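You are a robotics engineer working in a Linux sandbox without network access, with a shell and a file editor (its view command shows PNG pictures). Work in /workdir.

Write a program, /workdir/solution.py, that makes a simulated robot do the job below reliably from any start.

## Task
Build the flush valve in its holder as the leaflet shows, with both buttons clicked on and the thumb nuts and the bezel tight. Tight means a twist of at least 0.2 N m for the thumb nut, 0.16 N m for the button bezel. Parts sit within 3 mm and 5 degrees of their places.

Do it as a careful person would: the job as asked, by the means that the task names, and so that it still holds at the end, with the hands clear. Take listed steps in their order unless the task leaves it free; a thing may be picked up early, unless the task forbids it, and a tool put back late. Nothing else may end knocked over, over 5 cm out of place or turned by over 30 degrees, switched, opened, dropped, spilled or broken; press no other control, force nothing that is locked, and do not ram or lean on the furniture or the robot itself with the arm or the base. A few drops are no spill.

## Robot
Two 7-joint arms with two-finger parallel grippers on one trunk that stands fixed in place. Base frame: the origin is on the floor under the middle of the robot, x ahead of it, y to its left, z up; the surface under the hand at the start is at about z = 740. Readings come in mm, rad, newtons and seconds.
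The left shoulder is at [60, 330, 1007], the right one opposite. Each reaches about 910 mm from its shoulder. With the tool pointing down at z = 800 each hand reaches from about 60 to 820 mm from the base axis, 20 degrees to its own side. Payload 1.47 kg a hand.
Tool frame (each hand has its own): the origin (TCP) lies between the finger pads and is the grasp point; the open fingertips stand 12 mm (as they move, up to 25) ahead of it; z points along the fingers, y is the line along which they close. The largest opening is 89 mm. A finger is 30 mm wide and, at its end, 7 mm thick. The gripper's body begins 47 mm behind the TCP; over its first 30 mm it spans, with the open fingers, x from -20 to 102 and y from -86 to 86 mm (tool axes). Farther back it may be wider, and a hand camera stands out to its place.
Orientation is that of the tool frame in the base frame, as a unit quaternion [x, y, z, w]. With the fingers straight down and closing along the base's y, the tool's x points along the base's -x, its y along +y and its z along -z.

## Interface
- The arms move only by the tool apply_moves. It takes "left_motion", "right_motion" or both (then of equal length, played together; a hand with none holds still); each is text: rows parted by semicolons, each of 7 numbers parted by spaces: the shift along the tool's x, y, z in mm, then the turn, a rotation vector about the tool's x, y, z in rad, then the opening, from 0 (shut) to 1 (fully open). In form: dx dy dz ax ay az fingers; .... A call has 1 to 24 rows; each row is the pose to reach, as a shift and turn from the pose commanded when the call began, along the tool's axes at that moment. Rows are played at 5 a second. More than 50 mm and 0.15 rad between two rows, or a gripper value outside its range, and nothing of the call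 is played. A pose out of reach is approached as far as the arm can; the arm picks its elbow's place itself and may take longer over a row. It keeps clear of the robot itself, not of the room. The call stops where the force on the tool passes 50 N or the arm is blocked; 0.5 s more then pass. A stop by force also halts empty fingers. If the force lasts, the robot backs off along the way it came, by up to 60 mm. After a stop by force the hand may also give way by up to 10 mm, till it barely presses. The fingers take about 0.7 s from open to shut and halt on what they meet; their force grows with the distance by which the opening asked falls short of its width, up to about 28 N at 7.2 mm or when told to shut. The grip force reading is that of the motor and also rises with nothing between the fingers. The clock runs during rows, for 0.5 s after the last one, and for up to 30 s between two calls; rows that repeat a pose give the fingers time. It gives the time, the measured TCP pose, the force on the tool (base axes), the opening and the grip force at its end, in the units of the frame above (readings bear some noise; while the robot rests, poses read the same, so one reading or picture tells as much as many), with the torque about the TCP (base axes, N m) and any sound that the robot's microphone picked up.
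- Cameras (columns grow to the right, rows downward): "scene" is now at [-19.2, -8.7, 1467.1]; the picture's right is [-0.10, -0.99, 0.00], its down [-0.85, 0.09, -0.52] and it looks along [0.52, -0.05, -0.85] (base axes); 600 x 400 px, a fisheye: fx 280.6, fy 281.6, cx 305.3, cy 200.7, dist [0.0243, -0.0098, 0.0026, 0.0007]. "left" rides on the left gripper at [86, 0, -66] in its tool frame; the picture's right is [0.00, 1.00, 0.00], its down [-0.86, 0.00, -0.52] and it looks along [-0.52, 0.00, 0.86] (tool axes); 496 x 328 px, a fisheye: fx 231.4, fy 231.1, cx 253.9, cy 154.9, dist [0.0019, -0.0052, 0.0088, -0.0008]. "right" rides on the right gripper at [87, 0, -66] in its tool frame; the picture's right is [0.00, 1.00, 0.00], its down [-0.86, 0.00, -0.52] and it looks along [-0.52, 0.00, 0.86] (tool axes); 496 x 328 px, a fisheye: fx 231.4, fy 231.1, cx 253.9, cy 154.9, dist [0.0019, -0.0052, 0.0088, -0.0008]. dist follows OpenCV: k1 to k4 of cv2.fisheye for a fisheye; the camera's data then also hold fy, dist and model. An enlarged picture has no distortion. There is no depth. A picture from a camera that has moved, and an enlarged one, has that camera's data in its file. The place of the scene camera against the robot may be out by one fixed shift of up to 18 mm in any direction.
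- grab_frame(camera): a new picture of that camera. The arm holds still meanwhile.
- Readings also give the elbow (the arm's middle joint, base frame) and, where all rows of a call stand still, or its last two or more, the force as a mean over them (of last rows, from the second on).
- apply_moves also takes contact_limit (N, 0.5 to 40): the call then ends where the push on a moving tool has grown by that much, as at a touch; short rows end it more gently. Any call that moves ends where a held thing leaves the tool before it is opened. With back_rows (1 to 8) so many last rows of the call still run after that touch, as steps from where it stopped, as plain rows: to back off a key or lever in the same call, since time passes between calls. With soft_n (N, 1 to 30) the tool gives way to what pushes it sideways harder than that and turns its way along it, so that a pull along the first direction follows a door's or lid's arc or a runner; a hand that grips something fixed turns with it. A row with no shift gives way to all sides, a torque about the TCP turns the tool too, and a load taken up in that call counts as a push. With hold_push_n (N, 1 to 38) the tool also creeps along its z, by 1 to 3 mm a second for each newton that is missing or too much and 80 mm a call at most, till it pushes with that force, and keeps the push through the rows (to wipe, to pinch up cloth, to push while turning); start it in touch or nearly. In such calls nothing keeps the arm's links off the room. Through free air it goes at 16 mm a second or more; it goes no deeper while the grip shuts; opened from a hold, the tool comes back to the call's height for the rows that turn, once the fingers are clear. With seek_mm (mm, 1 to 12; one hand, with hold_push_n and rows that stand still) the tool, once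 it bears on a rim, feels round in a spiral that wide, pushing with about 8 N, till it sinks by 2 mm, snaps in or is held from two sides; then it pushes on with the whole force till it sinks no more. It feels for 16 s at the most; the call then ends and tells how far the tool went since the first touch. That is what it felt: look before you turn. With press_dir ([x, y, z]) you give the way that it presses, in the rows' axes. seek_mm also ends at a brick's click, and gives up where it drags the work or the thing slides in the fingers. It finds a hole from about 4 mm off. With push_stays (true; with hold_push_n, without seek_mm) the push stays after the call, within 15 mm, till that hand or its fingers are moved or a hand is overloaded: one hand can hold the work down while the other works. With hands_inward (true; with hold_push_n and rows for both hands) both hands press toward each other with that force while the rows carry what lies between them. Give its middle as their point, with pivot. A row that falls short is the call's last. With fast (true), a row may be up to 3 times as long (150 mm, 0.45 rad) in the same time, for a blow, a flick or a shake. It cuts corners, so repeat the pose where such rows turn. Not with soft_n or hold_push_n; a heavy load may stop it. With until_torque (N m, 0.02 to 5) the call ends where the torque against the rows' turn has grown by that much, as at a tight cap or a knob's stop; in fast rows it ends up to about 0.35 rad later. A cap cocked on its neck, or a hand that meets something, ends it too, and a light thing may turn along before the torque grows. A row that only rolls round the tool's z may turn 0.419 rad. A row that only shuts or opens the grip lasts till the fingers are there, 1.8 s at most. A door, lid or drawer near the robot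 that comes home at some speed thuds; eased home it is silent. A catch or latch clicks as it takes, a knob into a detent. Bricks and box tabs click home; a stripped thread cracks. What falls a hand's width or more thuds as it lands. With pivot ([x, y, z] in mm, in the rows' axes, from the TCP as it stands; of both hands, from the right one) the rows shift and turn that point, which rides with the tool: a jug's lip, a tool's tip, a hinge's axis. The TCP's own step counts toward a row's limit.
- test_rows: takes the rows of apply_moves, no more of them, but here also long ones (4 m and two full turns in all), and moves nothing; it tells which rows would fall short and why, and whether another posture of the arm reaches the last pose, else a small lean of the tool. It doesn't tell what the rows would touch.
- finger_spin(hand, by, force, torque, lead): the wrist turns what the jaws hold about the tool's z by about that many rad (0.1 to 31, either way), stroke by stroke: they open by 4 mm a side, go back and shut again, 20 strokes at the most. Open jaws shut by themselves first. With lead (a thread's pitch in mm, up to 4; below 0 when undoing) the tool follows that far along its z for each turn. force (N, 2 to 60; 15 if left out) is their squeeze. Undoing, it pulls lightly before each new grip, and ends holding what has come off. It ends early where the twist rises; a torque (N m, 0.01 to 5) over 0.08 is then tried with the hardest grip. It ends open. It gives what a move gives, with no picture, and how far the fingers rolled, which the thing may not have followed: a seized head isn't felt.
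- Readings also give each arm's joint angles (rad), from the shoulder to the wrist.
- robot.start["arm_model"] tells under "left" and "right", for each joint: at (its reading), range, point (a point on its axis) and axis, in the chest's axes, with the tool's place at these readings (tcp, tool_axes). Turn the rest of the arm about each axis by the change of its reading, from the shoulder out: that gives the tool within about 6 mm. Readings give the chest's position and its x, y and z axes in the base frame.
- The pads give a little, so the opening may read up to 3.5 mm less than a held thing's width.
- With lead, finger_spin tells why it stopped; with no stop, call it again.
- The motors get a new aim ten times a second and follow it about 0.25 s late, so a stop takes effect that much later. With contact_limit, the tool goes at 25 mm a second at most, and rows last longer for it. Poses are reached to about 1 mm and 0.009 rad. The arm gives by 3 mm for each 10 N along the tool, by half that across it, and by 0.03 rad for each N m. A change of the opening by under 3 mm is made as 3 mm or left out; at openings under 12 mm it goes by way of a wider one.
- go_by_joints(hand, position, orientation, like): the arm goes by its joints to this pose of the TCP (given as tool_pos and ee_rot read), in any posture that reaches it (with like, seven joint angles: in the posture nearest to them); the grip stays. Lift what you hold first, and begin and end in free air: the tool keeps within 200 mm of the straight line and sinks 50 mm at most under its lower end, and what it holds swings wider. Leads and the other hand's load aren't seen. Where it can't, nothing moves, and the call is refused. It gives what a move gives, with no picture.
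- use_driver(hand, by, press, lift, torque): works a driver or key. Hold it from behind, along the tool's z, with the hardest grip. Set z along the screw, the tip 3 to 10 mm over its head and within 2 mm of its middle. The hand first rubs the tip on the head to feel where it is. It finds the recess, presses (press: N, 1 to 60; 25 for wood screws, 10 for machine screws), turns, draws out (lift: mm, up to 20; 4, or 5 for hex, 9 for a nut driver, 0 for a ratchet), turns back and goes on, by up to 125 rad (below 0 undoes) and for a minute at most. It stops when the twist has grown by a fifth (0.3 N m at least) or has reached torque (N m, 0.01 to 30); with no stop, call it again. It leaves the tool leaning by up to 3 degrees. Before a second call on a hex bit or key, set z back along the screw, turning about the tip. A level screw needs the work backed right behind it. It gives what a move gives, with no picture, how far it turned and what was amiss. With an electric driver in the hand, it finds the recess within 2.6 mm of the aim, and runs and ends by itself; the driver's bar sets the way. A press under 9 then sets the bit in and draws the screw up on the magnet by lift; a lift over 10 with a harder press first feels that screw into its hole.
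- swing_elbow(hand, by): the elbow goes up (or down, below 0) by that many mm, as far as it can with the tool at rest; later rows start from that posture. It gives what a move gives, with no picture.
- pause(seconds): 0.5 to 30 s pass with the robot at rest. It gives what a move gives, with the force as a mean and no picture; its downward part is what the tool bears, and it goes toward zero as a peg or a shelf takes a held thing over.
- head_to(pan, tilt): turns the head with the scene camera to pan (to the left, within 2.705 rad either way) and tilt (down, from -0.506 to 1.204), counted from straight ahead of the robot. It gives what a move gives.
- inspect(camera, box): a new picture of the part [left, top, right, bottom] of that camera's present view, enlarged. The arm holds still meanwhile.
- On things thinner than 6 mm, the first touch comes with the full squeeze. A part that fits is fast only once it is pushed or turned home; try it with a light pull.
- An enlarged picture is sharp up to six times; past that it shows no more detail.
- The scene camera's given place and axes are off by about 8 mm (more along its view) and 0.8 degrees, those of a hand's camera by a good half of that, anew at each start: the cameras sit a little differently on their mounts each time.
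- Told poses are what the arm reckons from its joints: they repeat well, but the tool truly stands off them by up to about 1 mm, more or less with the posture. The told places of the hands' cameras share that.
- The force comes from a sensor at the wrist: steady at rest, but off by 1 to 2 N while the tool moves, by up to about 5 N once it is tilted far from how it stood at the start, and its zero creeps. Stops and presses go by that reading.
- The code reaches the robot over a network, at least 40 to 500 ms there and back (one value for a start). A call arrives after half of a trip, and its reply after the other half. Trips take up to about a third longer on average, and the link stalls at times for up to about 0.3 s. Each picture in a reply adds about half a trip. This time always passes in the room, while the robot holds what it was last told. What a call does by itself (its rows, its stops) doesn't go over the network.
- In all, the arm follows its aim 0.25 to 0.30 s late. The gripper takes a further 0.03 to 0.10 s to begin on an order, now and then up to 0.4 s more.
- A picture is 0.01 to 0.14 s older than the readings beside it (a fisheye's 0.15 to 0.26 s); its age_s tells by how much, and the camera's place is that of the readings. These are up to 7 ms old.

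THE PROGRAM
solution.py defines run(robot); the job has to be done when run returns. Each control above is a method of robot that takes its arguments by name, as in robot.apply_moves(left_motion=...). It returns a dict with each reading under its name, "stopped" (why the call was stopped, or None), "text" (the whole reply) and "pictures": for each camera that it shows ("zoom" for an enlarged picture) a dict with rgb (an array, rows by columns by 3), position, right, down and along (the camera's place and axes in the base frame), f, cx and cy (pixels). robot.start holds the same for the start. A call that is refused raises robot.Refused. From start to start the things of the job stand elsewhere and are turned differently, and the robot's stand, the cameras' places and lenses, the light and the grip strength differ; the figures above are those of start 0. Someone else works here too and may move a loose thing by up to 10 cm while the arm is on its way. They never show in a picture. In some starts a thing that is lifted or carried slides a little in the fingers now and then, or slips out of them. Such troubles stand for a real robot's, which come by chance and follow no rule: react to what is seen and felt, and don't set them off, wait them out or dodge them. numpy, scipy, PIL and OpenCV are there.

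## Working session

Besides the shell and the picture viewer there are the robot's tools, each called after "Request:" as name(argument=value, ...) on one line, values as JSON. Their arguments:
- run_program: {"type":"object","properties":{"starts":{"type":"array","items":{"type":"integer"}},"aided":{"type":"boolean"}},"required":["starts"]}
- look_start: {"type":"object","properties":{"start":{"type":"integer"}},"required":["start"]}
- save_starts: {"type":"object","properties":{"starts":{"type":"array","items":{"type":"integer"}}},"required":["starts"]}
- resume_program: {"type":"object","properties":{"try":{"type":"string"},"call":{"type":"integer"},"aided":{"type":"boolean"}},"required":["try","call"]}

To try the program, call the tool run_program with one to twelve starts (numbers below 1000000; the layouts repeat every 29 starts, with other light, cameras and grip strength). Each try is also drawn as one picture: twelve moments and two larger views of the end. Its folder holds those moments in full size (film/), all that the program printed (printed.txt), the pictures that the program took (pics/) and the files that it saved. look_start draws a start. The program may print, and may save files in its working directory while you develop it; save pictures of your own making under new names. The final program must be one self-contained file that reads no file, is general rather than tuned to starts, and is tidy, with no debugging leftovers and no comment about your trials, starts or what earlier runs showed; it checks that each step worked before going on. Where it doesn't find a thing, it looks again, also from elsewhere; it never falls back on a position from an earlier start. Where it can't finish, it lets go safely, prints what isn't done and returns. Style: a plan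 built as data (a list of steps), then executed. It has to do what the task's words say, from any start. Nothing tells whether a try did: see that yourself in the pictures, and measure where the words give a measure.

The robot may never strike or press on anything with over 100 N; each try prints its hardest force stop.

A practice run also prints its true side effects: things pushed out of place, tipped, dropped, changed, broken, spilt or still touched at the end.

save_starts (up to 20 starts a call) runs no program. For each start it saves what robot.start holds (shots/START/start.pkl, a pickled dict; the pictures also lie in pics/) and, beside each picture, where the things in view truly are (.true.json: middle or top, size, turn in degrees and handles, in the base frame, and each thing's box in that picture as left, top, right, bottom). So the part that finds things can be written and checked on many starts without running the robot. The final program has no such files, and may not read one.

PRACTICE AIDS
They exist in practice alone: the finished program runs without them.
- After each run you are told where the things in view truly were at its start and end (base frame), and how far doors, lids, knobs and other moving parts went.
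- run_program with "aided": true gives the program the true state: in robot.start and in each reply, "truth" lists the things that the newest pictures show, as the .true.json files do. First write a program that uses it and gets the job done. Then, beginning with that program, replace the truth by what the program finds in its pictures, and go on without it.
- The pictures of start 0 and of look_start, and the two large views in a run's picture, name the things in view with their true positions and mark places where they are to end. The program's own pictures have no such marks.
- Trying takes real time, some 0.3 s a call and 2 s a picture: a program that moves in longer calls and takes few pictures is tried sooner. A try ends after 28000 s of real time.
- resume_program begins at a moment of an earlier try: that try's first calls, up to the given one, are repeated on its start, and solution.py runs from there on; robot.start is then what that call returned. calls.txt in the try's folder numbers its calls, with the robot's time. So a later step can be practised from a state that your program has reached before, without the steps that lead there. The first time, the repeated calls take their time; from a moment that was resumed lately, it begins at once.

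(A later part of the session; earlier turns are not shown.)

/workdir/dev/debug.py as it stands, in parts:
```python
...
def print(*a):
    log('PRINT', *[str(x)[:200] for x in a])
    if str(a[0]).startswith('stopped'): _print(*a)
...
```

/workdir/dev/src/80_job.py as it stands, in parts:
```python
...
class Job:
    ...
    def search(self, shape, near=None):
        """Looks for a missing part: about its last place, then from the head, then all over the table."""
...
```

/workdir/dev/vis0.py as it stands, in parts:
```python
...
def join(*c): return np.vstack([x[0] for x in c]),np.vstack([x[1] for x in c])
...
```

```bash
cd /workdir && awk '$1>=738 && $1<=760 || $1>=805 && $1<=830' runs/038_start4/log.txt | cut -c1-230; awk '$1>=744 && $1<=750 || $1>=810 && $1<=816' runs/038_start4/moves.txt | cut -c1-220; echo; head -3 runs/039_start9/moves.txt | cut -c1-220; awk '$1>=712 && $1<=745' runs/039_start9/log.txt | cut -c1-230; awk '$1>=720 && $1<=726' runs/039_start9/moves.txt | cut -c1-220
```

```text
 741  1401   spot small flush button [437.   20.8 764. ] rot[-88.7 156.6   0. ] r0.92
 747  1409     apply_moves {} | [430.2, -113.9, 889.4] F [-0.4, -0.2, -0.3] w 41.2  ['left hand out of reach, approached as far as the arm can: row 10 (row 10: joint 1 at its end (1 is at the shoulder); short by 10.0 mm and 0.07 r
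 748  1410     apply_moves {} | [431.0, -113.2, 889.4] F [-0.2, 0.2, -0.1] w 41.2  ['left hand out of reach, approached as far as the arm can: row 1 (row 1: joint 1 at its end (1 is at the shoulder); short by 18.0 mm and 0.105 rad
 748  1410 PRINT put the small button on its rod: the left arm fell short of a pose
 749  1411     apply_moves {} | [432.2, -112.3, 906.7] F [-0.2, 0.1, -0.2] w 41.2  ['left hand out of reach, approached as far as the arm can: row 2 (row 2: joint 1 at its end (1 is at the shoulder); short by 13.0 mm and 0.0 rad)'
 753  1414   held small flush button [427.4  11.9 820.3] rot[-30.8  84.9  30.9] r0.95 d [-1.5  0.6  0.3  0.3 -1.  -0. ] truth [435.0, 19.0, 818.0] y-74.0 t90 z810.0
 755  1422     apply_moves {'contact_limit': 4} | [424.5, 8.4, 771.4] F [-0.3, 0.5, 0.1] w 41.2 stopped in row 18 (left hand): TOUCH's l []
 758  1424     test_rows {} | None F None w None  ['right hand would fall short: row 2, 3, 4, 5, 6, 7 (row 2: the arm would meet the other arm; short by 232.0 mm and 0.471 rad; no clear posture reaches ']
 807  1489   spot small flush button [431.3   9.4 749. ] rot[-45.4  81.5  45.4] r1.00
 814  1499   held small flush button [435.4  93.6 811.1] rot[ 0.8 -1.4 92. ] r1.00 d [ 0.2  0.4  0.6 -0.7 -1.3 -1.9] truth [434.0, 94.0, 822.0] y-84.0 t1 z809.0
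 815  1500     apply_moves {'contact_limit': 6.0} | [435.8, 74.4, 817.6] F [0.3, 0.4, 0.2] w 33.1 stopped in row 6 (left hand): the held t []
 815  1500 PRINT put the small button on its rod: the small flush button has slipped out of the fingers
 816  1503 SEARCH small flush button
 825  1509 survey [('small flush button', 459, 53, 0.49)] missing []
 826  1509   choose right [463.6  58.  780.8] h48 t0.0 w41/55 -> [596.   56.7 957.3] h-90 t-0.0 cost 6.6 FINAL 0.7s
 829  1517   refresh small flush button [479.8  40.8 747.7] rot[-69.4 -69.2 -69.4] r0.83 truth [480.0, 53.0, 749.0] y89.0 t90 z740.0
 744 l n3 aim [446.9  38.5 774.7] h239 t60.0 got [447.   38.6 774.8] h239 t59.9 F[-0.5, -0.3, 0.0] w41.2/33.1 [ 2.2 -1.7 -1.8  2.  -0.7  1.  -1.4]
 745 l n3 aim [447.   38.6 814.8] h239 t59.9 got [446.8  38.2 814.6] h239 t59.9 F[-0.5, -0.2, -0.1] w41.2/33.1 [ 2.2 -1.7 -1.7  2.  -0.7  1.  -1.4]
 746 l n2 aim [446.8  38.2 889.6] h239 t59.9 got [446.4  38.  889.9] h239 t60.0 F[-0.5, -0.2, -0.2] w41.2/33.1 [ 2.2 -1.6 -1.6  2.  -0.6  1.1 -1.3]
 747 l n17 aim [ 423.  -188.2  840.3] h210 t-30.0 got [ 430.2 -113.9  889.4] h220 t-1.0 F[-0.4, -0.2, -0.3] w41.2/33.1 [ 3.1 -1.2 -1.6  1.6 -1.2  1.6 -0.9]
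 748 l n5 aim [ 423.  -188.2  840.3] h210 t-30.0 got [ 431.  -113.2  889.4] h220 t-1.0 F[-0.2, 0.2, -0.1] w41.2/33.1 [ 3.1 -1.2 -1.6  1.6 -1.2  1.6 -0.9]
 749 l n6 aim [ 431.  -113.2  978.6] h220 t-1.0 got [ 432.2 -112.3  906.7] h220 t-1.0 F[-0.2, 0.1, -0.2] w41.2/33.1 [ 3.1 -1.1 -1.6  1.6 -1.1  1.5 -1. ]
 810 l n3 aim [448.3  36.4 776.1] h238 t60.1 got [448.   36.3 776.2] h238 t60.0 F[-0.2, -0.4, 0.1] w41.2/33.1 [ 2.2 -1.7 -1.8  2.  -0.7  1.  -1.4]
 811 l n3 aim [448.   36.3 816.2] h238 t60.0 got [447.8  36.6 816.1] h238 t60.0 F[-0.3, -0.5, -0.2] w41.2/33.1 [ 2.2 -1.7 -1.7  2.  -0.7  1.1 -1.4]
 812 l n16 aim [436.3  74.5 843. ] h-90 t-29.9 got [436.   74.2 843.7] h270 t-30.0 F[0.2, 0.2, 0.0] w41.2/33.1 [ 3.  -0.7 -2.   1.9 -0.9  1.6 -0.2]
 815 l n9 aim [436.2  74.8 799. ] h268 t-28.6 got [435.8  74.4 817.6] h269 t-29.7 F[0.3, 0.4, 0.2] w33.1/33.1 {'contact_limit': 6.0}[ 3.  -0.8 -2.   1.9 -1.   1.5 -0.2]
 816 l n9 aim [435.8  74.4 947.6] h269 t-29.7 got [435.7  75.1 947.5] h269 t-29.5 F[0.2, 0.5, -0.1] w33.1/33.1 [ 2.9 -0.6 -1.8  1.8 -0.8  1.7 -0.4]

 676 l n1 aim [ 300.1  400.4 1099.2] h16 t0.2 got [ 300.1  400.4 1099.2] h16 t0.2 F[0.1, 0.5, -0.4] w88.7/88.7 [ 1.6  0.5 -2.3  2.  -2.8 -1.5  2.6]
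 677 r n1 aim [ 300.2 -400.5 1100.1] h-16 t0.2 got [ 300.3 -401.5 1100.1] h-16 t0.2 F[-1.8, 0.1, 1.1] w68.9/68.7 [-2.1  1.2  2.5  2.2 -0.6  1.9  0.9]
 680 r n20 aim [866.3 -80.3 890.4] h10 t45.0 got [865.6 -80.5 888.2] h10 t45.0 F[-1.3, -0.6, 1.2] w88.7/88.7 [-0.1  1.3  1.   0.9 -1.5  0.7  0.8]
 712  1912   choose right [514.6 172.3 765.8] h138 t0.0 w41/55 -> [529.7  57.8 766.8] h0 t-0.0 cost 1.6 STOP 0.7s
 712  1912 TAKE R0>
 716  1918   spot small flush button [501.  183.9 747.7] rot[102.3 -40.  102.3] r0.81
 720  1923   spot small flush button [501.2 183.8 747.7] rot[102.6 -39.7 102.6] r0.84
 725  1931     apply_moves {} | [521.1, 123.2, 823.6] F [-1.4, -0.1, 1.7] w 32.8 stopped in row 9 (right hand): the held thing left the tool; the commanded pose is now the measured one []
 725  1931 PRINT put the small button on its rod: the small flush button has slipped out of the fingers
 726  1934 SEARCH small flush button
 735  1940 survey [] missing []
 736  1940   choose left [488.6 181.  780.8] h75 t0.0 w41/55 -> [695.8 154.7 957.3] h269 t-0.0 cost 6.7 FINAL 0.9s
 739  1949   refresh small flush button [496.5 190.6 747.7] rot[ 80.2 -61.5  80.2] r0.80 truth [499.0, 179.0, 749.0] y106.0 t90 z740.0
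 741  1951   spot small flush button [496.5 190.3 747.7] rot[ 80.5 -61.3  80.5] r0.90
 742  1951     test_rows {} | None F None w None  ['right hand would fall short: row 10, 11 (row 10: the arm would meet the other arm; short by 66.0 mm and 0.0 rad; no clear posture reaches the last pos']
 744  1955   choose right [504.9 160.1 766.9] h105 t60.0 w41/55 -> [560.7   1.9 772.4] h90 t-30.0 cost 6.7 STOP 2.8s
 744  1955 TAKE R60>
 721 r n1 aim [514.6 171.7 765.8] h138 t-0.0 got [514.6 172.1 765.3] h138 t0.3 F[-1.7, -0.4, 1.5] w54.7/55.1 [ 0.3  1.4  1.2  1.1 -1.2  1.4 -1.1]
 722 r n1 aim [514.6 171.9 765.6] h138 t0.1 got [514.6 172.1 765.5] h138 t0.3 F[-1.6, -0.4, 1.4] w39.3/33.1 [ 0.3  1.4  1.2  1.1 -1.2  1.4 -1.1]
 723 r n3 aim [514.6 172.1 773.5] h138 t0.3 got [514.5 171.9 773.5] h138 t0.3 F[-1.5, 0.0, 1.4] w39.3/33.1 [ 0.3  1.3  1.2  1.1 -1.2  1.4 -1.1]
 724 r n3 aim [514.5 171.9 813.5] h138 t0.3 got [514.6 172.  813.3] h138 t0.3 F[-1.4, -0.3, 1.1] w39.3/33.1 [ 0.3  1.3  1.3  1.1 -1.2  1.5 -1.1]
 725 r n22 aim [529.9  57.5 836.5] h-0 t0.3 got [521.1 123.2 823.6] h79 t0.3 F[-1.4, -0.1, 1.7] w32.8/33.1 [ 0.1  1.2  1.2  1.3 -1.1  1.4 -0.1]
 726 r n9 aim [521.1 123.2 953.6] h79 t0.3 got [521.3 123.3 954.2] h79 t0.4 F[-1.4, -0.2, 1.1] w32.8/33.1 [ 0.1  1.   1.3  1.1 -1.   1.6 -0.2]
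```

```bash
cd /workdir && cat > dev/slides.py <<'E'
import glob,re,sys,numpy as np
for d in sorted(sum((glob.glob(f'/workdir/runs/{a}*/') for a in sys.argv[1:]),[])):
    out=[];n=0;t0=0
    for l in open(d+'log.txt'):
        t=l[11:].strip()
        if t.startswith('TAKE'): n+=1; first=True
        if t.startswith('spot'): t0=float(l[5:11])
        if t.startswith('slide'): first=False
        if t.startswith('held') and first:
            dd=np.array([float(x) for x in re.search(r' d \[(.*?)\]',t).group(1).split()])
            if np.linalg.norm(dd[:3])>2.2 or abs(dd[3:]).max()>3: out.append('%s@%s %s'%(t.split('[')[0][5:].strip()[-12:],l[:4].strip(),dd.round().astype(int).tolist()))
        if 'slipped' in t: out.append('SLIP %s +%ds'%(t.split(': the ')[-1][:12],float(l[5:11])-t0))
    print(d.split('/')[-2],n,'; '.join(out))
E
python dev/slides.py 028 029 030 034 038 039
```

```text
Traceback (most recent call last):
  File "/workdir/dev/slides.py", line 4, in <module>
    for l in open(d+'log.txt'):
             ~~~~^^^^^^^^^^^^^
FileNotFoundError: [Errno 2] No such file or directory: '/workdir/runs/028_start0/log.txt'
```

```bash
cd /workdir; wc -l dev/src/*; ls; ls runs 2>/dev/null | tail -20
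```

```text
   27 dev/src/10_head.py
  286 dev/src/20_geom.py
   79 dev/src/30_shapes.py
   40 dev/src/35_gripper.py
  399 dev/src/40_vision.py
  220 dev/src/50_arm.py
  136 dev/src/60_table.py
  199 dev/src/70_planner.py
  326 dev/src/80_job.py
  247 dev/src/90_plan.py
 1959 total
dev
pics
runs
shots
solution.py
start0
031_start5
032_start5
033_start3
034_start1
034_start11
034_start14
034_start17
034_start18
034_start19
034_start3
034_start4
034_start5
034_start6
034_start8
034_start9
035_start5
036_start5
037_start5
038_start4
039_start9
```

```bash
cd /workdir; cat dev/src/50_arm* dev/src/80_job* dev/src/90_plan*
```

```text
# ---------------------------------------------------------------- the arms

WIDEST = 88.7
SPARE = 6.0
DOWN = turn(x=180)
AT_EASE = (0.2, -0.8, -0.3, 2.3, -0.2, 1.6, 0.3)  # joint angles (rad) with the elbow up and the wrist bent down


def tool_pose(point, heading, tilt=0.0):
    """The hand's camera is on the side of the heading; with a tilt, the fingers point that way too."""
    return shift(*point) @ turn(z=heading) @ turn(y=-tilt) @ DOWN


def heading_of(pose):
    _, _, z, w = Rotation.from_matrix((pose @ DOWN)[:3, :3]).as_quat()
    return 2 * np.degrees(np.arctan2(z, w))


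def tilt_of(pose):
    return np.degrees(np.arctan2(pose[2, 0], -pose[2, 2]))


class Link:
    """Calls the robot, and keeps its newest readings and what it has heard."""

    def __init__(self, robot):
        self.robot, self.readings, self.sounds = robot, robot.start, []

    def call(self, control, **arguments):
        try:
            reply = getattr(self.robot, control)(**arguments)
        except self.robot.Refused as refusal:
            raise Trouble(f'{control} was refused: {refusal}') from refusal
        if 'left_tool_pos' in reply:
            self.readings = reply
        self.sounds += [line for line in reply['text'].splitlines() if line.startswith('heard')]
        return reply


class Arm:
    def __init__(self, link, side):
        self.link, self.side, self.sign = link, side, 1 if side == 'left' else -1
        self.shoulder = np.array([60.0, 330.0 * self.sign, 1007.0])
        self.lens = link.readings['pictures'][side]
        self.mount = inv(self.pose) @ camera_pose(self.lens)
        self.camera_error = np.eye(4)
        self.aim = self.pose  # the pose that the motors were told last
        self.asked = WIDEST
        self.load = None    # the part in the fingers, as a body in the tool's frame
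        self.gripped = 0.0  # its width between them
        home = np.array([300.0, 400.0 * self.sign, 1100.0])
        self.home = tool_pose(home, self.bearing(home))

    @property
    def pose(self):
        pose = shift(*self.link.readings[self.side + '_tool_pos'])
        pose[:3, :3] = Rotation.from_quat(self.link.readings[self.side + '_ee_rot']).as_matrix()
        return pose

    @property
    def opening(self):
        return self.link.readings[self.side + '_grip_width']

    @property
    def held(self):
        return self.load.moved(self.pose @ self.load.pose)

    @property
    def joints(self):
        return np.array(self.link.readings[self.side + '_joint angles'])

    @property
    def contorted(self):
        """Whether the wrist has turned over, which leaves it little range."""
        return (np.abs(self.joints - AT_EASE)[4:6] > 1.6).any()

    def bearing(self, point):
        return np.degrees(np.arctan2(point[1] - self.shoulder[1], point[0] - self.shoulder[0]))

    def winding(self, pose):
        """How far the wrist is turned from its middle."""
        return wrap(heading_of(pose) - self.bearing(pose[:3, 3]))

    def spare(self, pose):
        """By how much the arm could be shorter and still reach the pose."""
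        way = self.shoulder - (pose[:3, 3] - 246.8 * pose[:3, 2])
        along = way @ pose[:3, 2]
        return 648.8 - np.hypot(along, norm(way - along * pose[:3, 2]) - 76)

    def drawn_in(self, pose):
        """The pose, brought as much nearer to the shoulder as it takes to reach it."""
        inward = shift(*3 * unit(self.shoulder[:2] - pose[:2, 3]))
        for _ in range(60):
            if self.spare(pose) > SPARE:
                break
            pose = inward @ pose
        return pose

    def skin(self, pose, opening):
        """Points on the hand and on the underside of the forearm."""
        wrist = pose[:3, 3] - 246.8 * pose[:3, 2]
        along = unit(self.shoulder - wrist)
        beside = unit(np.cross(along, [0, 0, 1]))
        forearm = [wrist + np.arange(0, 320, 12)[:, None] * along + side * beside - [0, 0, under]
                   for side, under in ((-45, 25), (-22, 45), (0, 50), (22, 45), (45, 25))]
        return np.vstack([carry(pose, hand_skin(round(opening))), *forearm])

    def way(self, goals, step=40.0, turn_step=7.0, start=None):
        """Poses at short steps from here through the goals; the wrist turns by way of its middle."""
        def spelled(pose, heading):
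            return np.r_[pose[:3, 3], heading, untwist(turn(z=-heading) @ pose @ DOWN)[3:5]]

        start = self.pose if start is None else start
        joint = self.sign * np.degrees(self.joints[6])
        joint *= abs(wrap(heading_of(start) - heading_of(self.pose))) < 1
        last = spelled(start, self.bearing(start[:3, 3]) + joint + wrap(self.winding(start) - joint))
        poses = []
        for goal in goals:
            change = wrap(heading_of(goal) - last[3])
            heading = last[3] + change if abs(change) < 10 else self.bearing(goal[:3, 3]) + self.winding(goal)
            aim = spelled(goal, heading)
            count = int(max(norm(aim[:3] - last[:3]) / step, norm(aim[3:] - last[3:]) / turn_step)) + 1
            for x, y, z, heading, roll, pitch in np.linspace(last, aim, count + 1)[1:]:
                poses.append(shift(x, y, z) @ turn(z=heading) @ turn(roll, pitch) @ DOWN)
            last = aim
        return poses

    def rows(self, poses):
        back, rows, last = inv(self.aim), [], np.zeros(3)
        for pose in poses:
            step = untwist(back @ pose)
            last = min((step[3:], step[3:] - 360 * unit(step[3:])), key=lambda turned: norm(turned - last))
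            rows.append(' '.join(f'{value:.4f}' for value in (*step[:3], *np.radians(last), self.asked / WIDEST)))
        return {self.side + '_motion': '; '.join(rows)}

    def fault(self, goals):
        """What the robot has against the way through the goals, if anything."""
        poses = self.way(goals, step=300, turn_step=45)
        verdict = self.link.call('test_rows', **self.rows(poses))['text'] if len(poses) <= 24 else 'would fall short'
        return verdict if 'fall short' in verdict else ''

    def play(self, poses, **options):
        """Goes through the poses; returns False if something stopped it."""
        for first in range(0, len(poses), 22):
            batch = poses[first:first + 22]
            reply = self.link.call('apply_moves', **self.rows(batch), **options)
            # The joints stick a little, so after a short free move the reading corrects the aim only in part.
            miss = untwist(inv(batch[-1]) @ self.pose)
            short = norm(batch[-1][:3, 3] - self.aim[:3, 3]) < 45 and norm(miss) < 1.6
            self.aim = batch[-1] @ twist(0.35 * miss) if short else self.pose
            if self.load and self.opening < self.gripped - 4.5:
                name, self.load = self.load.shape.name, None
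                raise Trouble(f'the {name} has slipped out of the fingers')
            if reply['stopped']:
                return False
        return True

    def go(self, *goals, step=40.0):
        for _ in range(2):
            if not self.play(self.way(goals, step)):
                raise Trouble(f'the {self.side} arm was stopped on its way')
            goals = goals[-1:]
            miss = untwist(inv(self.pose) @ goals[0])
            if norm(miss[:3]) < 6 and norm(miss[3:]) < 2.5:
                return
        raise Trouble(f'the {self.side} arm fell short of a pose')

    def untangle(self):
        self.link.call('go_by_joints', hand=self.side, position=self.home[:3, 3].tolist(), like=list(AT_EASE),
                       orientation=Rotation.from_matrix(self.home[:3, :3]).as_quat().tolist())
        self.aim = self.pose

    def feel(self, goal, force=6.0, step=2.5):
        """Goes slowly to the goal; returns False if it touched something first."""
        return self.play(self.way([goal], step), contact_limit=force)

    def press(self, force, rows=12, **options):
        self.play([self.aim] * rows, hold_push_n=force, **options)

    def seek(self, force):
        """Feels round for the way down."""
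        self.press(force, rows=3, seek_mm=3, press_dir=(-self.pose[2, :3]).tolist())

    def shove(self, force):
        """Pushes along the fingers until nothing gives any more."""
        for _ in range(5):
            before = self.pose[2, 3]
            self.press(force, soft_n=2)
            if before - self.pose[2, 3] < 0.7:
                break
        self.ease()

    def ease(self):
        """Takes the push off the tool, so that it doesn't spring on when the fingers open."""
        self.press(1, rows=16, soft_n=2)

    def spin(self, lead, torque):
        """Screws what is between the fingers down by up to two turns; True if it stood the torque."""
        reply = self.link.call('finger_spin', hand=self.side, by=12.6, lead=lead, torque=torque)
        self.aim, self.asked = self.pose, self.opening
        return 'torque asked' in (reply['stopped'] or '')

    def jaws(self, opening):
        self.asked = float(np.clip(opening, 0, WIDEST))
        self.play([self.aim])

    def view(self, point, radius):
        """An enlarged picture of what lies about a point."""
        self.link.call('pause', seconds=0.5)
        seen = carry(inv(self.pose @ self.mount), point)
        focal, centre = self.lens['f'], np.array([self.lens['cx'], self.lens['cy']])
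        pixel = centre + focal * np.arctan2(norm(seen[:2]), seen[2]) * unit(seen[:2])
        size, half = np.array(self.lens['rgb'].shape[1::-1]), focal * np.arctan(radius / norm(seen))
        first, last = np.clip(pixel - half, 0, size), np.clip(pixel + half, 0, size)
        if (last - first < 20).any():
            raise Trouble(f'the {self.side} camera does not see the place')
        picture = self.link.call('inspect', camera=self.side, box=np.r_[first, last].tolist())['pictures']['zoom']
        return View(picture, self.camera_error, [Body(fingers(round(self.opening)), self.pose)])


# ---------------------------------------------------------------- doing

SEATED = 3.5  # how far off its seat a part may seem to be


class Job:
    """The robot at its table: looking, taking hold and putting down."""

    def __init__(self, robot, needed):
        self.link = Link(robot)
        self.arms = [Arm(self.link, side) for side in ('left', 'right')]
        self.table = Table(needed)
        self.head_error = np.eye(4)
        self.setbacks = []

    def make_way(self, arm):
        for other in self.arms:
            if other is not arm:
                self.park(other)

    def can_reach(self, arm, goals):
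        fault = arm.fault(goals)
        if 'other arm' in fault:
            self.make_way(arm)
            fault = arm.fault(goals)
        if fault and arm.contorted and not arm.load:
            self.park(arm)
            fault = arm.fault(goals)
        return not fault

    def travel(self, arm, goal, opening=None):
        """Takes an arm to a pose by a clear way, once the other arm has made room."""
        if goal is not arm.home:
            self.make_way(arm)
        widest = arm.opening if opening is None else max(opening, arm.opening)
        obstacles = self.table.obstacles() if self.table.block else []
        corners = flight(arm, arm.pose, goal, obstacles, widest, arm.load)
        if norm(corners[0][:3, 3] - arm.pose[:3, 3]) > 3:
            arm.go(corners[0])
        arm.asked = arm.asked if opening is None else opening
        arm.go(*corners[1:], corners[-1], goal)

    def park(self, arm):
        try:
            if norm(arm.pose[:3, 3] - arm.home[:3, 3]) > 20:
                self.travel(arm, arm.home)
        finally:
            if arm.contorted and arm.pose[2, 3] > TABLE + 300:
                arm.untangle()

    def overview(self):
        """A sharp picture of the whole table from the head."""
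        for arm in self.arms:
            self.park(arm)
        self.link.call('head_to', pan=0.0, tilt=0.92)
        self.link.call('pause', seconds=0.5)
        tiles = [self.link.call('inspect', camera='scene', box=[u, v, u + 144, v + 116])['pictures']['zoom']
                 for u in (100, 233, 366) for v in (90, 195)]
        return View(mosaic(tiles), self.head_error)

    def bring_camera(self, point, height=985.0, arms=None, winding=0):
        """Takes the handiest arm to where its camera sees a point; gives that arm."""
        for arm in arms or sorted(self.arms, key=lambda arm: norm(arm.shoulder - point)):
            for pose in islice(outlooks(arm, point, height, self.table.obstacles(), winding), 6):
                if self.can_reach(arm, [pose]):
                    self.travel(arm, pose, WIDEST)
                    return arm
        raise Trouble('no hand can look at the place')

    def look_at(self, point, radius, **where):
        return self.bring_camera(point, **where).view(point, radius)

    def set_holder(self, pose):
        self.table.block = Body(BLOCK, pose)
        self.table.built[FOOTING] = Body(BASE, pose)

    def find_holder(self, overview):
        """Finds the holder, and with it how the hands' cameras sit on their mounts."""
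        found = find(overview, HOLDER, grid((580, 0), 330, 400, 5), least=0.2)
        if not found:
            raise Trouble('the holder is not to be seen')
        holder = found[0]
        self.set_holder(holder.pose)
        self.table.chart(overview, 95)
        for arm in sorted(self.arms, key=lambda arm: -norm(arm.shoulder - holder.origin)):
            views = [self.look_at(holder.origin + [0, 0, 50], 145, arms=[arm], winding=winding)
                     for winding in (-90, 0, 90)]
            for _ in range(2):
                error, holder = calibrate(views, holder, (30, 30, 0.5, 0.05, 0.05, 3), (5, 5, 6, 0.6, 0.6, 0.6))
                holder = holder.moved(max(
                    (holder.pose, holder.pose @ turn(z=180)),
                    key=lambda pose: sum(view.support(Body(SEAT, pose)) for view in views)))
            arm.camera_error = error
            self.set_holder(shift(*holder.origin[:2], TABLE) @ turn(z=attitude(holder.pose)[0]))
        self.head_error = calibrate([overview], holder, np.zeros(6), (12, 12, 15, 0.9, 0.9, 0.9))[0]

    def survey(self, overview, fallen=False):
        self.table.chart(overview, 95)
        self.table.gather(overview)
        self.table.gather(overview, fallen)
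        self.table.chart(overview, 50)

    def search(self, shape, near=None):
        """Looks for a missing part: about its last place, then from the head, then all over the table."""
        table = self.table
        places = [rack.origin for rack in table.of(RACK) if shape is ROD] + ([] if near is None else [near])
        tour = [table.block.origin + [x, y, 0] for x, y in
                ((130, 0), (130, 250), (130, -250), (-110, -250), (-110, 0), (-110, 250), (0, 450), (0, -450))]
        for place in (*places, None, *tour):
            if place is None:
                self.survey(self.overview(), fallen=True)
            else:
                try:
                    view = self.look_at(np.r_[place[:2], TABLE], 220, height=1000.0)
< truncated lines 337-461 >
...table."""
        for arm in self.arms:
            if arm.load is None and arm.opening > arm.asked + 2:
                arm.jaws(arm.opening + 2 * GAP)
            lowest = (arm.held.corners if arm.load else arm.skin(arm.pose, arm.opening))[:, 2].min()
            if lowest < TABLE + 195:
                arm.play(arm.way([arm.drawn_in(raised(arm.pose, min(TABLE + 200 - lowest, 130)))], 15))
            if arm.load:
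                self.setbacks.append((arm, tilt_of(arm.pose)))
                self.set_aside(arm)

    def set_aside(self, arm):
        for move in islice(Planner([arm], self.table, arm.held).shunts([Grip(arm, arm.pose, arm.gripped)]), 20):
            if self.can_reach(arm, [move.release]):
                return self.put_down(move)
        spot = min(self.table.free_spots(None), key=lambda spot: norm(spot - arm.shoulder))
        self.travel(arm, tool_pose(spot + [0, 0, 150], arm.bearing(spot)))
        arm.feel(raised(arm.pose, -125))
        self.let_go(arm, arm.opening + 2 * GAP)
        arm.go(raised(arm.pose, 100), step=20)

    def sight(self, view, host, point, held):
        """The valve's frame as a part of it implies it, measured most closely about a point."""
        table = self.table
        expected, others = host.body(table.frame), [*table.things(table.built[host]), held]
        slack = (1.2, 1.2, 0.6, 0.3, 0.3, 0 if host.shape is TUBE else 0.6)
        tried = [fit(view, expected, slack, others, shift(*point), REACHES[first:]) for first in (1, 0)]
        seen = max(tried, key=lambda body: view.support(body, others))
        return seen.pose @ inv(host.place) if view.support(seen, others) > 0.5 else table.frame

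    def check_seat(self, step, arm=None):
        """Gives how far a part stands above its seat, or None if it isn't there.

        The arm looks from where it is; if that doesn't show the part, a hand looks from elsewhere.
        """
        table = self.table
        expected, others = step.body(table.frame), table.things(table.built.get(step))
        radius = expected.ball[1] + 40
        for winding in (None, -60, 60)[arm is None:]:
            view = (arm.view(expected.middle, radius) if winding is None else
                    self.look_at(expected.middle, radius, height=expected.bounds[1][2] + 85, winding=winding))
            seen = find_on_guide(view, expected, others, (0, -step.sinks), step.entry - step.seat)
            if seen.rating > (0.68 if step.shape.colour == 'chrome' else 0.5):
                table.built[step] = seen
                return seen.origin[2] - expected.origin[2]
        table.built.pop(step, None)
        return None

    def hover(self, step, tool_height, opening, headings):
        """Brings the handiest hand upright over a part of the valve; gives the arm and its working pose."""
        part = self.table.built[step]
        options = [(arm, tool_pose((*part.middle[:2], TABLE + tool_height), heading))
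                   for arm in self.arms for heading in headings]
        options = [(abs(arm.winding(tool)) / 30 - min(arm.spare(tool), 40) / 4 + apart(arm.pose, tool) / 200, arm, tool)
                   for arm, tool in options if arm.spare(tool) > 2 and abs(arm.winding(tool)) < 140
                   and clearance(arm.skin(tool, opening), self.table.obstacles(part)) > -1]
        for _, arm, tool in sorted(options, key=lambda option: option[0])[:6]:
            over = raised(tool, max(TABLE + step.entry, part.bounds[1][2]) + 15 - fingertips(tool, opening))
            if self.can_reach(arm, [over, tool]):
                self.travel(arm, over, opening)
                if self.check_seat(step, arm) is None:
                    raise Trouble(f'the {part.shape.name} is not where it was put')
                centring = shift(*(self.table.built[step].middle - part.middle)[:2])
                self.travel(arm, centring @ over, opening)
                return arm, centring @ tool
        raise Trouble(f'no hand reaches the {part.shape.name} upright')

    @staticmethod
    def leave(arm, step):
        """Lifts the open fingers clear of a part of the valve."""
        clear = TABLE + max(step.seat + step.shape.height, step.entry) + 15
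        arm.go(raised(arm.pose, max(clear - fingertips(arm.pose, arm.opening), 25)), step=15)

    def push_down(self, step, force):
        """Pushes a part of the valve down with the fingertips; gives how far above its seat they then feel it."""
        hold, top = step.shape.hold, step.seat + step.shape.height
        headings = attitude(self.table.frame)[0] + step.yaw + np.arange(0, 360, 30)
        arm, tool = self.hover(step, top + tip_of(hold.straddle), hold.straddle or 40,
                               headings[3::6] if hold.sided else headings)
        arm.jaws(hold.straddle)
        if not arm.feel(raised(tool, -step.sinks - 4), force=3):
            arm.shove(force)
        felt = fingertips(arm.pose, hold.straddle) - TABLE - top
        self.leave(arm, step)
        arm.jaws(hold.straddle or 40)
        return felt if self.check_seat(step, arm) is not None else None


# ---------------------------------------------------------------- the steps

@dataclass(frozen=True)
class Survey:
    name: str

    def do(self, job):
        overview = job.overview()
        job.find_holder(overview)
        job.survey(overview)


@dataclass(frozen=True)
class MakeRoom:
    """Moves aside, while that can still be done, the parts that the growing valve would hem in."""
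    name: str
    fits: tuple

    def hemmed_in(self, job):
        future = copy(job.table)
        future.built = dict(future.built)
        for step in self.fits:
            part = future.next_for(step)
            if part and not any(Planner(job.arms, future, part).grips(part, part.shape.hold.low)):
                yield part
            future.swap(part)
            future.settle(step)

    def do(self, job):
        for _ in range(4):
            if not any(map(job.shunt, self.hemmed_in(job))):
                break


@dataclass(frozen=True)
class Fit:
    """Puts a part on its host. Heights are those of the part's underside above the table."""
    name: str
    shape: Shape
    host: 'Fit' = None    # the step that put in place what it goes onto
    y: float = 0.0
    entry: float = 0.0    # where it first meets what is already built
    guided: float = 0.0   # below this, it can only slide on to its seat
    seat: float = 0.0     # where it comes to rest
    sinks: float = 0.0    # how much further it goes when it is clicked or screwed home
    drop: float = 1.5     # how far above its seat it is let go
    yaw: float = 0.0
    low: float = None     # how far down the fingers reach, if less far than usual
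    square: bool = False  # whether the hand has to be upright
    push: float = 0.0     # the force that a push fit takes

    @property
    def place(self):
        return shift(0, self.y, self.seat) @ turn(z=self.yaw)

    def body(self, frame):
        return Body(self.shape, frame @ self.place)

    def do(self, job):
        excess = job.check_seat(self) if self in job.table.built else None
        if excess is None:
            excess = job.check_seat(self, self.bring(job))
        if excess is not None and excess > SEATED:
            excess = job.push_down(self, self.push or 15)
        if excess is None or excess > SEATED:
            raise Trouble(f'the {self.shape.name} is not on its seat')
        job.table.settle(self)

    def bring(self, job):
        for _ in range(6):
            move = job.fetch(self)
            if not move.final:
                job.put_down(move)
                continue
            arm = move.grip.arm
            try:
                self.insert(job, move)
            finally:
                # Even a part that slipped from the fingers may have fallen onto its seat.
                if arm.load is None:
                    job.table.settle(self)
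            job.leave(arm, self)
            return arm
        raise Trouble(f'the {self.shape.name} cannot be brought within reach')

    def line_up(self, job, arm, height):
        """Measures the held part against its host, and brings it right over it."""
        mouth = carry(job.table.frame, [0, self.y, self.entry])
        held = arm.held
        view = arm.view((held.middle + mouth) / 2, max(held.ball[1] + 25, 0.9 * norm(held.middle - mouth), 75))
        if not job.weigh_up(arm, view):
            raise Trouble(f'the {self.shape.name} does not sit in the fingers as it should')
        frame = job.sight(view, self.host, mouth, arm.held)
        goal = shift(*carry(frame, [0, self.y, self.entry])[:2], TABLE + height) @ turn(z=attitude(frame)[0] + self.yaw)
        tool = job.tool_for(arm, goal)
        arm.go(raised(tool, 2))
        arm.go(tool)
        return goal

    def insert(self, job, move):
        arm = move.grip.arm
        job.travel(arm, arm.drawn_in(raised(move.release, move.rise + 25)))
        self.line_up(job, arm, self.entry + 5)
        job.link.sounds.clear()
        for _ in range(4):
            if self.slide_on(arm, self.line_up(job, arm, self.entry + 3)):
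                break
            arm.go(raised(arm.pose, TABLE + self.entry + 8 - arm.held.origin[2]), step=8)
        else:
            raise Trouble(f'the {self.shape.name} does not go on')
        job.let_go(arm, move.opening)

    def slide_on(self, arm, goal):
        """Lowers the part from just over its host; True if it gets far enough to be let go."""
        def lower(over):
            end = np.r_[over[:2], TABLE + self.seat + self.drop]
            return arm.feel(shift(*end - carry(arm.aim, arm.load.origin)) @ arm.aim, force=5, step=2)

        def is_guided():
            return arm.held.origin[2] < TABLE + self.guided

        through = lower(goal[:3, 3])
        for _ in range(2):
            if not through and not is_guided():
                arm.seek(self.push or 8)
                if not self.push:
                    arm.ease()
                    through = lower(arm.held.origin)
        if not through and self.push:
            arm.shove(self.push)
        return through or is_guided()


@dataclass(frozen=True)
class Click:
    """Presses a button home with the shut fingertips."""
    name: str
    fit: Fit

    def do(self, job):
        if self.fit not in job.table.built:
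            self.fit.do(job)
        excess = job.push_down(self.fit, 38)
        if excess is None or excess > SEATED or 'snap' not in ' '.join(job.link.sounds):
            raise Trouble(f'the {self.fit.shape.name} has not clicked')
        job.table.settle(self.fit, sunk=True)


@dataclass(frozen=True)
class Tighten:
    """Screws a part down until it has twice stood the torque (N m)."""
    name: str
    fit: Fit
    lead: float
    torque: float

    def do(self, job):
        step, hold = self.fit, self.fit.shape.hold
        if step not in job.table.built:
            step.do(job)
        height = step.seat - step.sinks + max(hold.low, 4) + tip_of(hold.width)
        arm, tool = job.hover(step, height, hold.width + 8, range(0, 360, 30))
        if not arm.feel(tool):
            raise Trouble(f'the fingers touched something beside the {step.shape.name}')
        firm = 0
        for _ in range(9):
            arm.go(shift(*tool[:3, 3] - arm.pose[:3, 3]) @ arm.pose)
            firm = firm + 1 if arm.spin(self.lead, self.torque) else 0
            if firm == 2:
                break
        job.leave(arm, step)
        excess = job.check_seat(step, arm)
        if firm == 2 and excess is not None and excess > SEATED - step.sinks:
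            excess = job.push_down(step, 5)
        if firm < 2 or excess is None or excess > SEATED - step.sinks:
            raise Trouble(f'the {step.shape.name} is not tight on its seat')
        job.table.settle(step, sunk=True)


@dataclass(frozen=True)
class StandBack:
    name: str

    def do(self, job):
        job.recover()
        for arm in job.arms:
            job.park(arm)


FOOTING = Fit('the base, which is in the holder', BASE)


def make_plan():
    """The leaflet's steps. The holder's +y end is the one that the valve's axis is nearer to."""
    tube = Fit('put the overflow tube on the seal', TUBE, FOOTING, VALVE_Y, 88, 53, 46)
    bridge = Fit('put the bridge on the columns', BRIDGE, FOOTING, 0, 160.5, 141, 136)
    nuts = [Fit('put a thumb nut on its column', NUT, bridge, COLUMN_Y * end, 160.5, 156.5, 152.5, sinks=7.5)
            for end in ENDS]
    large = Fit('put the large button on its rod', LARGE_BUTTON, bridge, VALVE_Y - ROD_Y, 186, 180, 168,
                sinks=1, yaw=-90, square=True)
    small = Fit('put the small button on its rod', SMALL_BUTTON, bridge, VALVE_Y + ROD_Y, 191, 180, 168,
                sinks=1, drop=8.5, yaw=90, low=17, square=True)
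    bezel = Fit('put the bezel over the buttons', BEZEL, bridge, VALVE_Y, 191, 165, 161, sinks=6)
    steps = [
        Fit('push the seal onto its seat', SEAL, FOOTING, VALVE_Y, 88, 82, 42, drop=0.0, square=True, push=36),
        tube,
        Fit('put the large float on the tube', LARGE_FLOAT, tube, VALVE_Y, 144, 139.5, 52, drop=12, low=15),
        Fit('put the first collar on the tube', COLLAR, tube, VALVE_Y, 144, 139.5, 78),
        Fit('put the small float on the tube', SMALL_FLOAT, tube, VALVE_Y, 144, 139.5, 93),
        Fit('put the second collar on the tube', COLLAR, tube, VALVE_Y, 144, 139.5, 115),
        *(Fit('put a spacer on its column', SPACER, FOOTING, COLUMN_Y * end, 160.5, 100, 36) for end in ENDS),
        bridge,
        *(step for nut in nuts for step in (nut, Tighten('tighten the thumb nut', nut, lead=1.25, torque=0.3))),
        *(Fit('put a push rod into the bridge', ROD, bridge, VALVE_Y + ROD_Y * end, 167, 160, 148) for end in ENDS),
        large, Click('click the large button on', large),
        small, Click('click the small button on', small),
        bezel, Tighten('tighten the bezel', bezel, lead=2.0, torque=0.25),
    ]
    fits = tuple(step for step in steps if isinstance(step, Fit))
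    return [Survey('find the holder and the parts'), MakeRoom('make room about the holder', fits), *steps]


def carry_out(job, step):
    job.setbacks.clear()
    for attempt in range(8):
        try:
            if attempt:
                job.recover()
            return step.do(job)
        except Trouble as trouble:
            print(f'{step.name}: {trouble}')
    raise GiveUp(f'too much went wrong in trying to {step.name}')


def run(robot):
    plan = make_plan()
    job = Job(robot, Counter([RACK] + [step.shape for step in plan if isinstance(step, Fit)]))
    for steps in (plan, [StandBack('let go and take the hands clear')]):
        try:
            while steps:
                carry_out(job, steps[0])
                print('done:', steps.pop(0).name)
        except GiveUp as reason:
            print(f'stopped: {reason}')
            print('not done:', '; '.join(step.name for step in steps))
```

```bash
cd /workdir; sed -n 95,240p dev/src/80_job.py
```

```text
            arm.camera_error = error
            self.set_holder(shift(*holder.origin[:2], TABLE) @ turn(z=attitude(holder.pose)[0]))
        self.head_error = calibrate([overview], holder, np.zeros(6), (12, 12, 15, 0.9, 0.9, 0.9))[0]

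    def survey(self, overview, fallen=False):
        self.table.chart(overview, 95)
        self.table.gather(overview)
        self.table.gather(overview, fallen)
        self.table.chart(overview, 50)

    def search(self, shape, near=None):
        """Looks for a missing part: about its last place, then from the head, then all over the table."""
        table = self.table
        places = [rack.origin for rack in table.of(RACK) if shape is ROD] + ([] if near is None else [near])
        tour = [table.block.origin + [x, y, 0] for x, y in
                ((130, 0), (130, 250), (130, -250), (-110, -250), (-110, 0), (-110, 250), (0, 450), (0, -450))]
        for place in (*places, None, *tour):
            if place is None:
                self.survey(self.overview(), fallen=True)
            else:
                try:
                    view = self.look_at(np.r_[place[:2], TABLE], 220, height=1000.0)
                except Trouble:
                    continue
                table.refresh(view)
                table.gather(view, fallen=True, least=0.5)
            if not table.missing(shape):
                return
        if not table.of(shape):
            raise GiveUp(f'the {shape.name} is nowhere to be seen')

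    def choose(self, part, step=None):
        """The handiest move for a step, or else out of the way, that the robot itself finds no fault with."""
        for thorough in (False, True):
            planner = Planner(self.arms, self.table, part, thorough, self.setbacks)
            for move in planner.options(step) if step else islice(planner.shunts(), 12):
                arm, pick, release = move.grip.arm, move.grip.tool, move.release
                over_pick, over_release = (arm.drawn_in(raised(pose, 140)) for pose in (pick, release))
                if self.can_reach(arm, [over_pick, pick, over_pick, over_release, raised(release, move.rise), release]):
                    return move
        return None

    def approach(self, part, step=None):
        """Brings a hand over a part; gives the part as seen from there, or None if it is somewhere else."""
        move = self.choose(part, step)
        arm = move.grip.arm if move else self.bring_camera(part.middle)
        if move:
            self.travel(arm, arm.drawn_in(raised(move.grip.tool, 120)), WIDEST)
        seen = self.table.refresh(arm.view(part.middle, 150), part)
        if seen and seen.shape.telltale:
            seen = self.look_closely(arm, seen) or seen
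        return seen if seen and norm(seen.middle - part.middle) < 25 else None

    def look_closely(self, arm, part):
        seen = self.table.spot(arm.view(part.middle, 1.2 * part.ball[1] + 15), part, 7, least=0.35)
        self.table.swap(part, seen or part)
        return seen

    def fetch(self, step):
        """Takes up a part for a step; gives the move that was chosen for it."""
        table, last_place = self.table, None
        for _ in range(6):
            if table.missing(step.shape):
                self.search(step.shape, last_place)
            part = table.next_for(step)
            last_place = part.middle
            part = self.approach(part, step)
            move = part and self.choose(part, step)
            if move:
                self.take(part, move)
                return move
            if part:
                beside = [other for other in table.loose if other.shape.hold and 0 < apart(other.pose, part.pose) < 150]
                if not any(map(self.shunt, sorted(beside, key=lambda other: apart(other.pose, part.pose)))):
                    raise Trouble(f'no hand has a way to take the {part.shape.name}')
        raise Trouble(f'the {step.shape.name} is not found where it seemed to be')

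    def shunt(self, part):
        """Moves a part to a roomy place; False if no hand can."""
        if part not in self.table.loose or not self.choose(part):
            return False
        part = self.approach(part)
        move = part and self.choose(part)
        if move:
            self.take(part, move)
            self.put_down(move)
        return True

    def take(self, part, move):
        """Closes in on a part, looking again on the way, grips it and lifts it."""
        table, grip, arm, width = self.table, move.grip, move.grip.arm, move.grip.width
        relative = inv(part.pose) @ grip.tool
        above = part.bounds[1][2] + 12 - fingertips(grip.tool, grip.opening)
        self.travel(arm, arm.drawn_in(raised(grip.tool, above + 35)), grip.opening)
        arm.go(raised(grip.tool, above))
        for height in (above, 0):
            if height == 0 and not arm.feel(part.pose @ relative, step=4):
                raise Trouble(f'the fingers touched something beside the {part.shape.name}')
            seen = self.look_closely(arm, part)
            if seen is None or norm(untwist(inv(part.pose) @ seen.pose)[3:]) > 12:
                raise Trouble(f'the {part.shape.name} has moved')
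            part = seen
            arm.go(raised(part.pose @ relative, height))
        arm.jaws(width - 8)
        if not -4 < arm.opening - width < 2.5:
            arm.jaws(grip.opening)
            raise Trouble(f'the fingers did not close on the {part.shape.name} as they should')
        table.swap(part)
        arm.load, arm.gripped = part.moved(inv(arm.pose) @ part.pose), width
        arm.go(raised(arm.pose, 8), step=4)
        arm.go(raised(arm.pose, 40), step=20)

    @staticmethod
    def weigh_up(arm, view):
        """Measures how the part sits in the fingers; False if it isn't seen there."""
        held = follow(view, arm.held, arm.pose, ())
        if held.rating > 0.4:
            arm.load = held.moved(inv(arm.pose) @ held.pose)
        return held.rating > 0.4

    @staticmethod
    def tool_for(arm, goal):
        """The tool's pose that puts the held part at a pose; a round part keeps its present turn."""
        if not arm.load.shape.period and abs(attitude(goal)[1]) < 45:
            goal = goal @ turn(z=wrap(heading_of(arm.held.pose @ DOWN) - heading_of(goal @ DOWN)))
        return goal @ inv(arm.load.pose)

    def let_go(self, arm, opening):
        part, arm.load = arm.held, None
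        arm.jaws(opening)
        return part

    def put_down(self, move):
        """Puts the held part down on the table."""
        arm, goal = move.grip.arm, move.goal
        self.travel(arm, arm.drawn_in(raised(goal @ inv(arm.load.pose), 70)))
        self.weigh_up(arm, arm.view(arm.held.middle, 1.2 * arm.held.ball[1] + 20))
        tool = self.tool_for(arm, goal)
        if arm.feel(raised(tool, move.rise), step=5):
            arm.feel(raised(tool, -1.0), force=4, step=1.5)
        part = self.let_go(arm, move.opening)
        resting = part.shape.resting(*attitude(goal))
        self.table.loose.append(part.moved(shift(*part.middle[:2], part.moved(goal).bounds[0][2] - 1) @ resting))
        arm.go(raised(arm.pose, 50), step=20)

    def recover(self):
```

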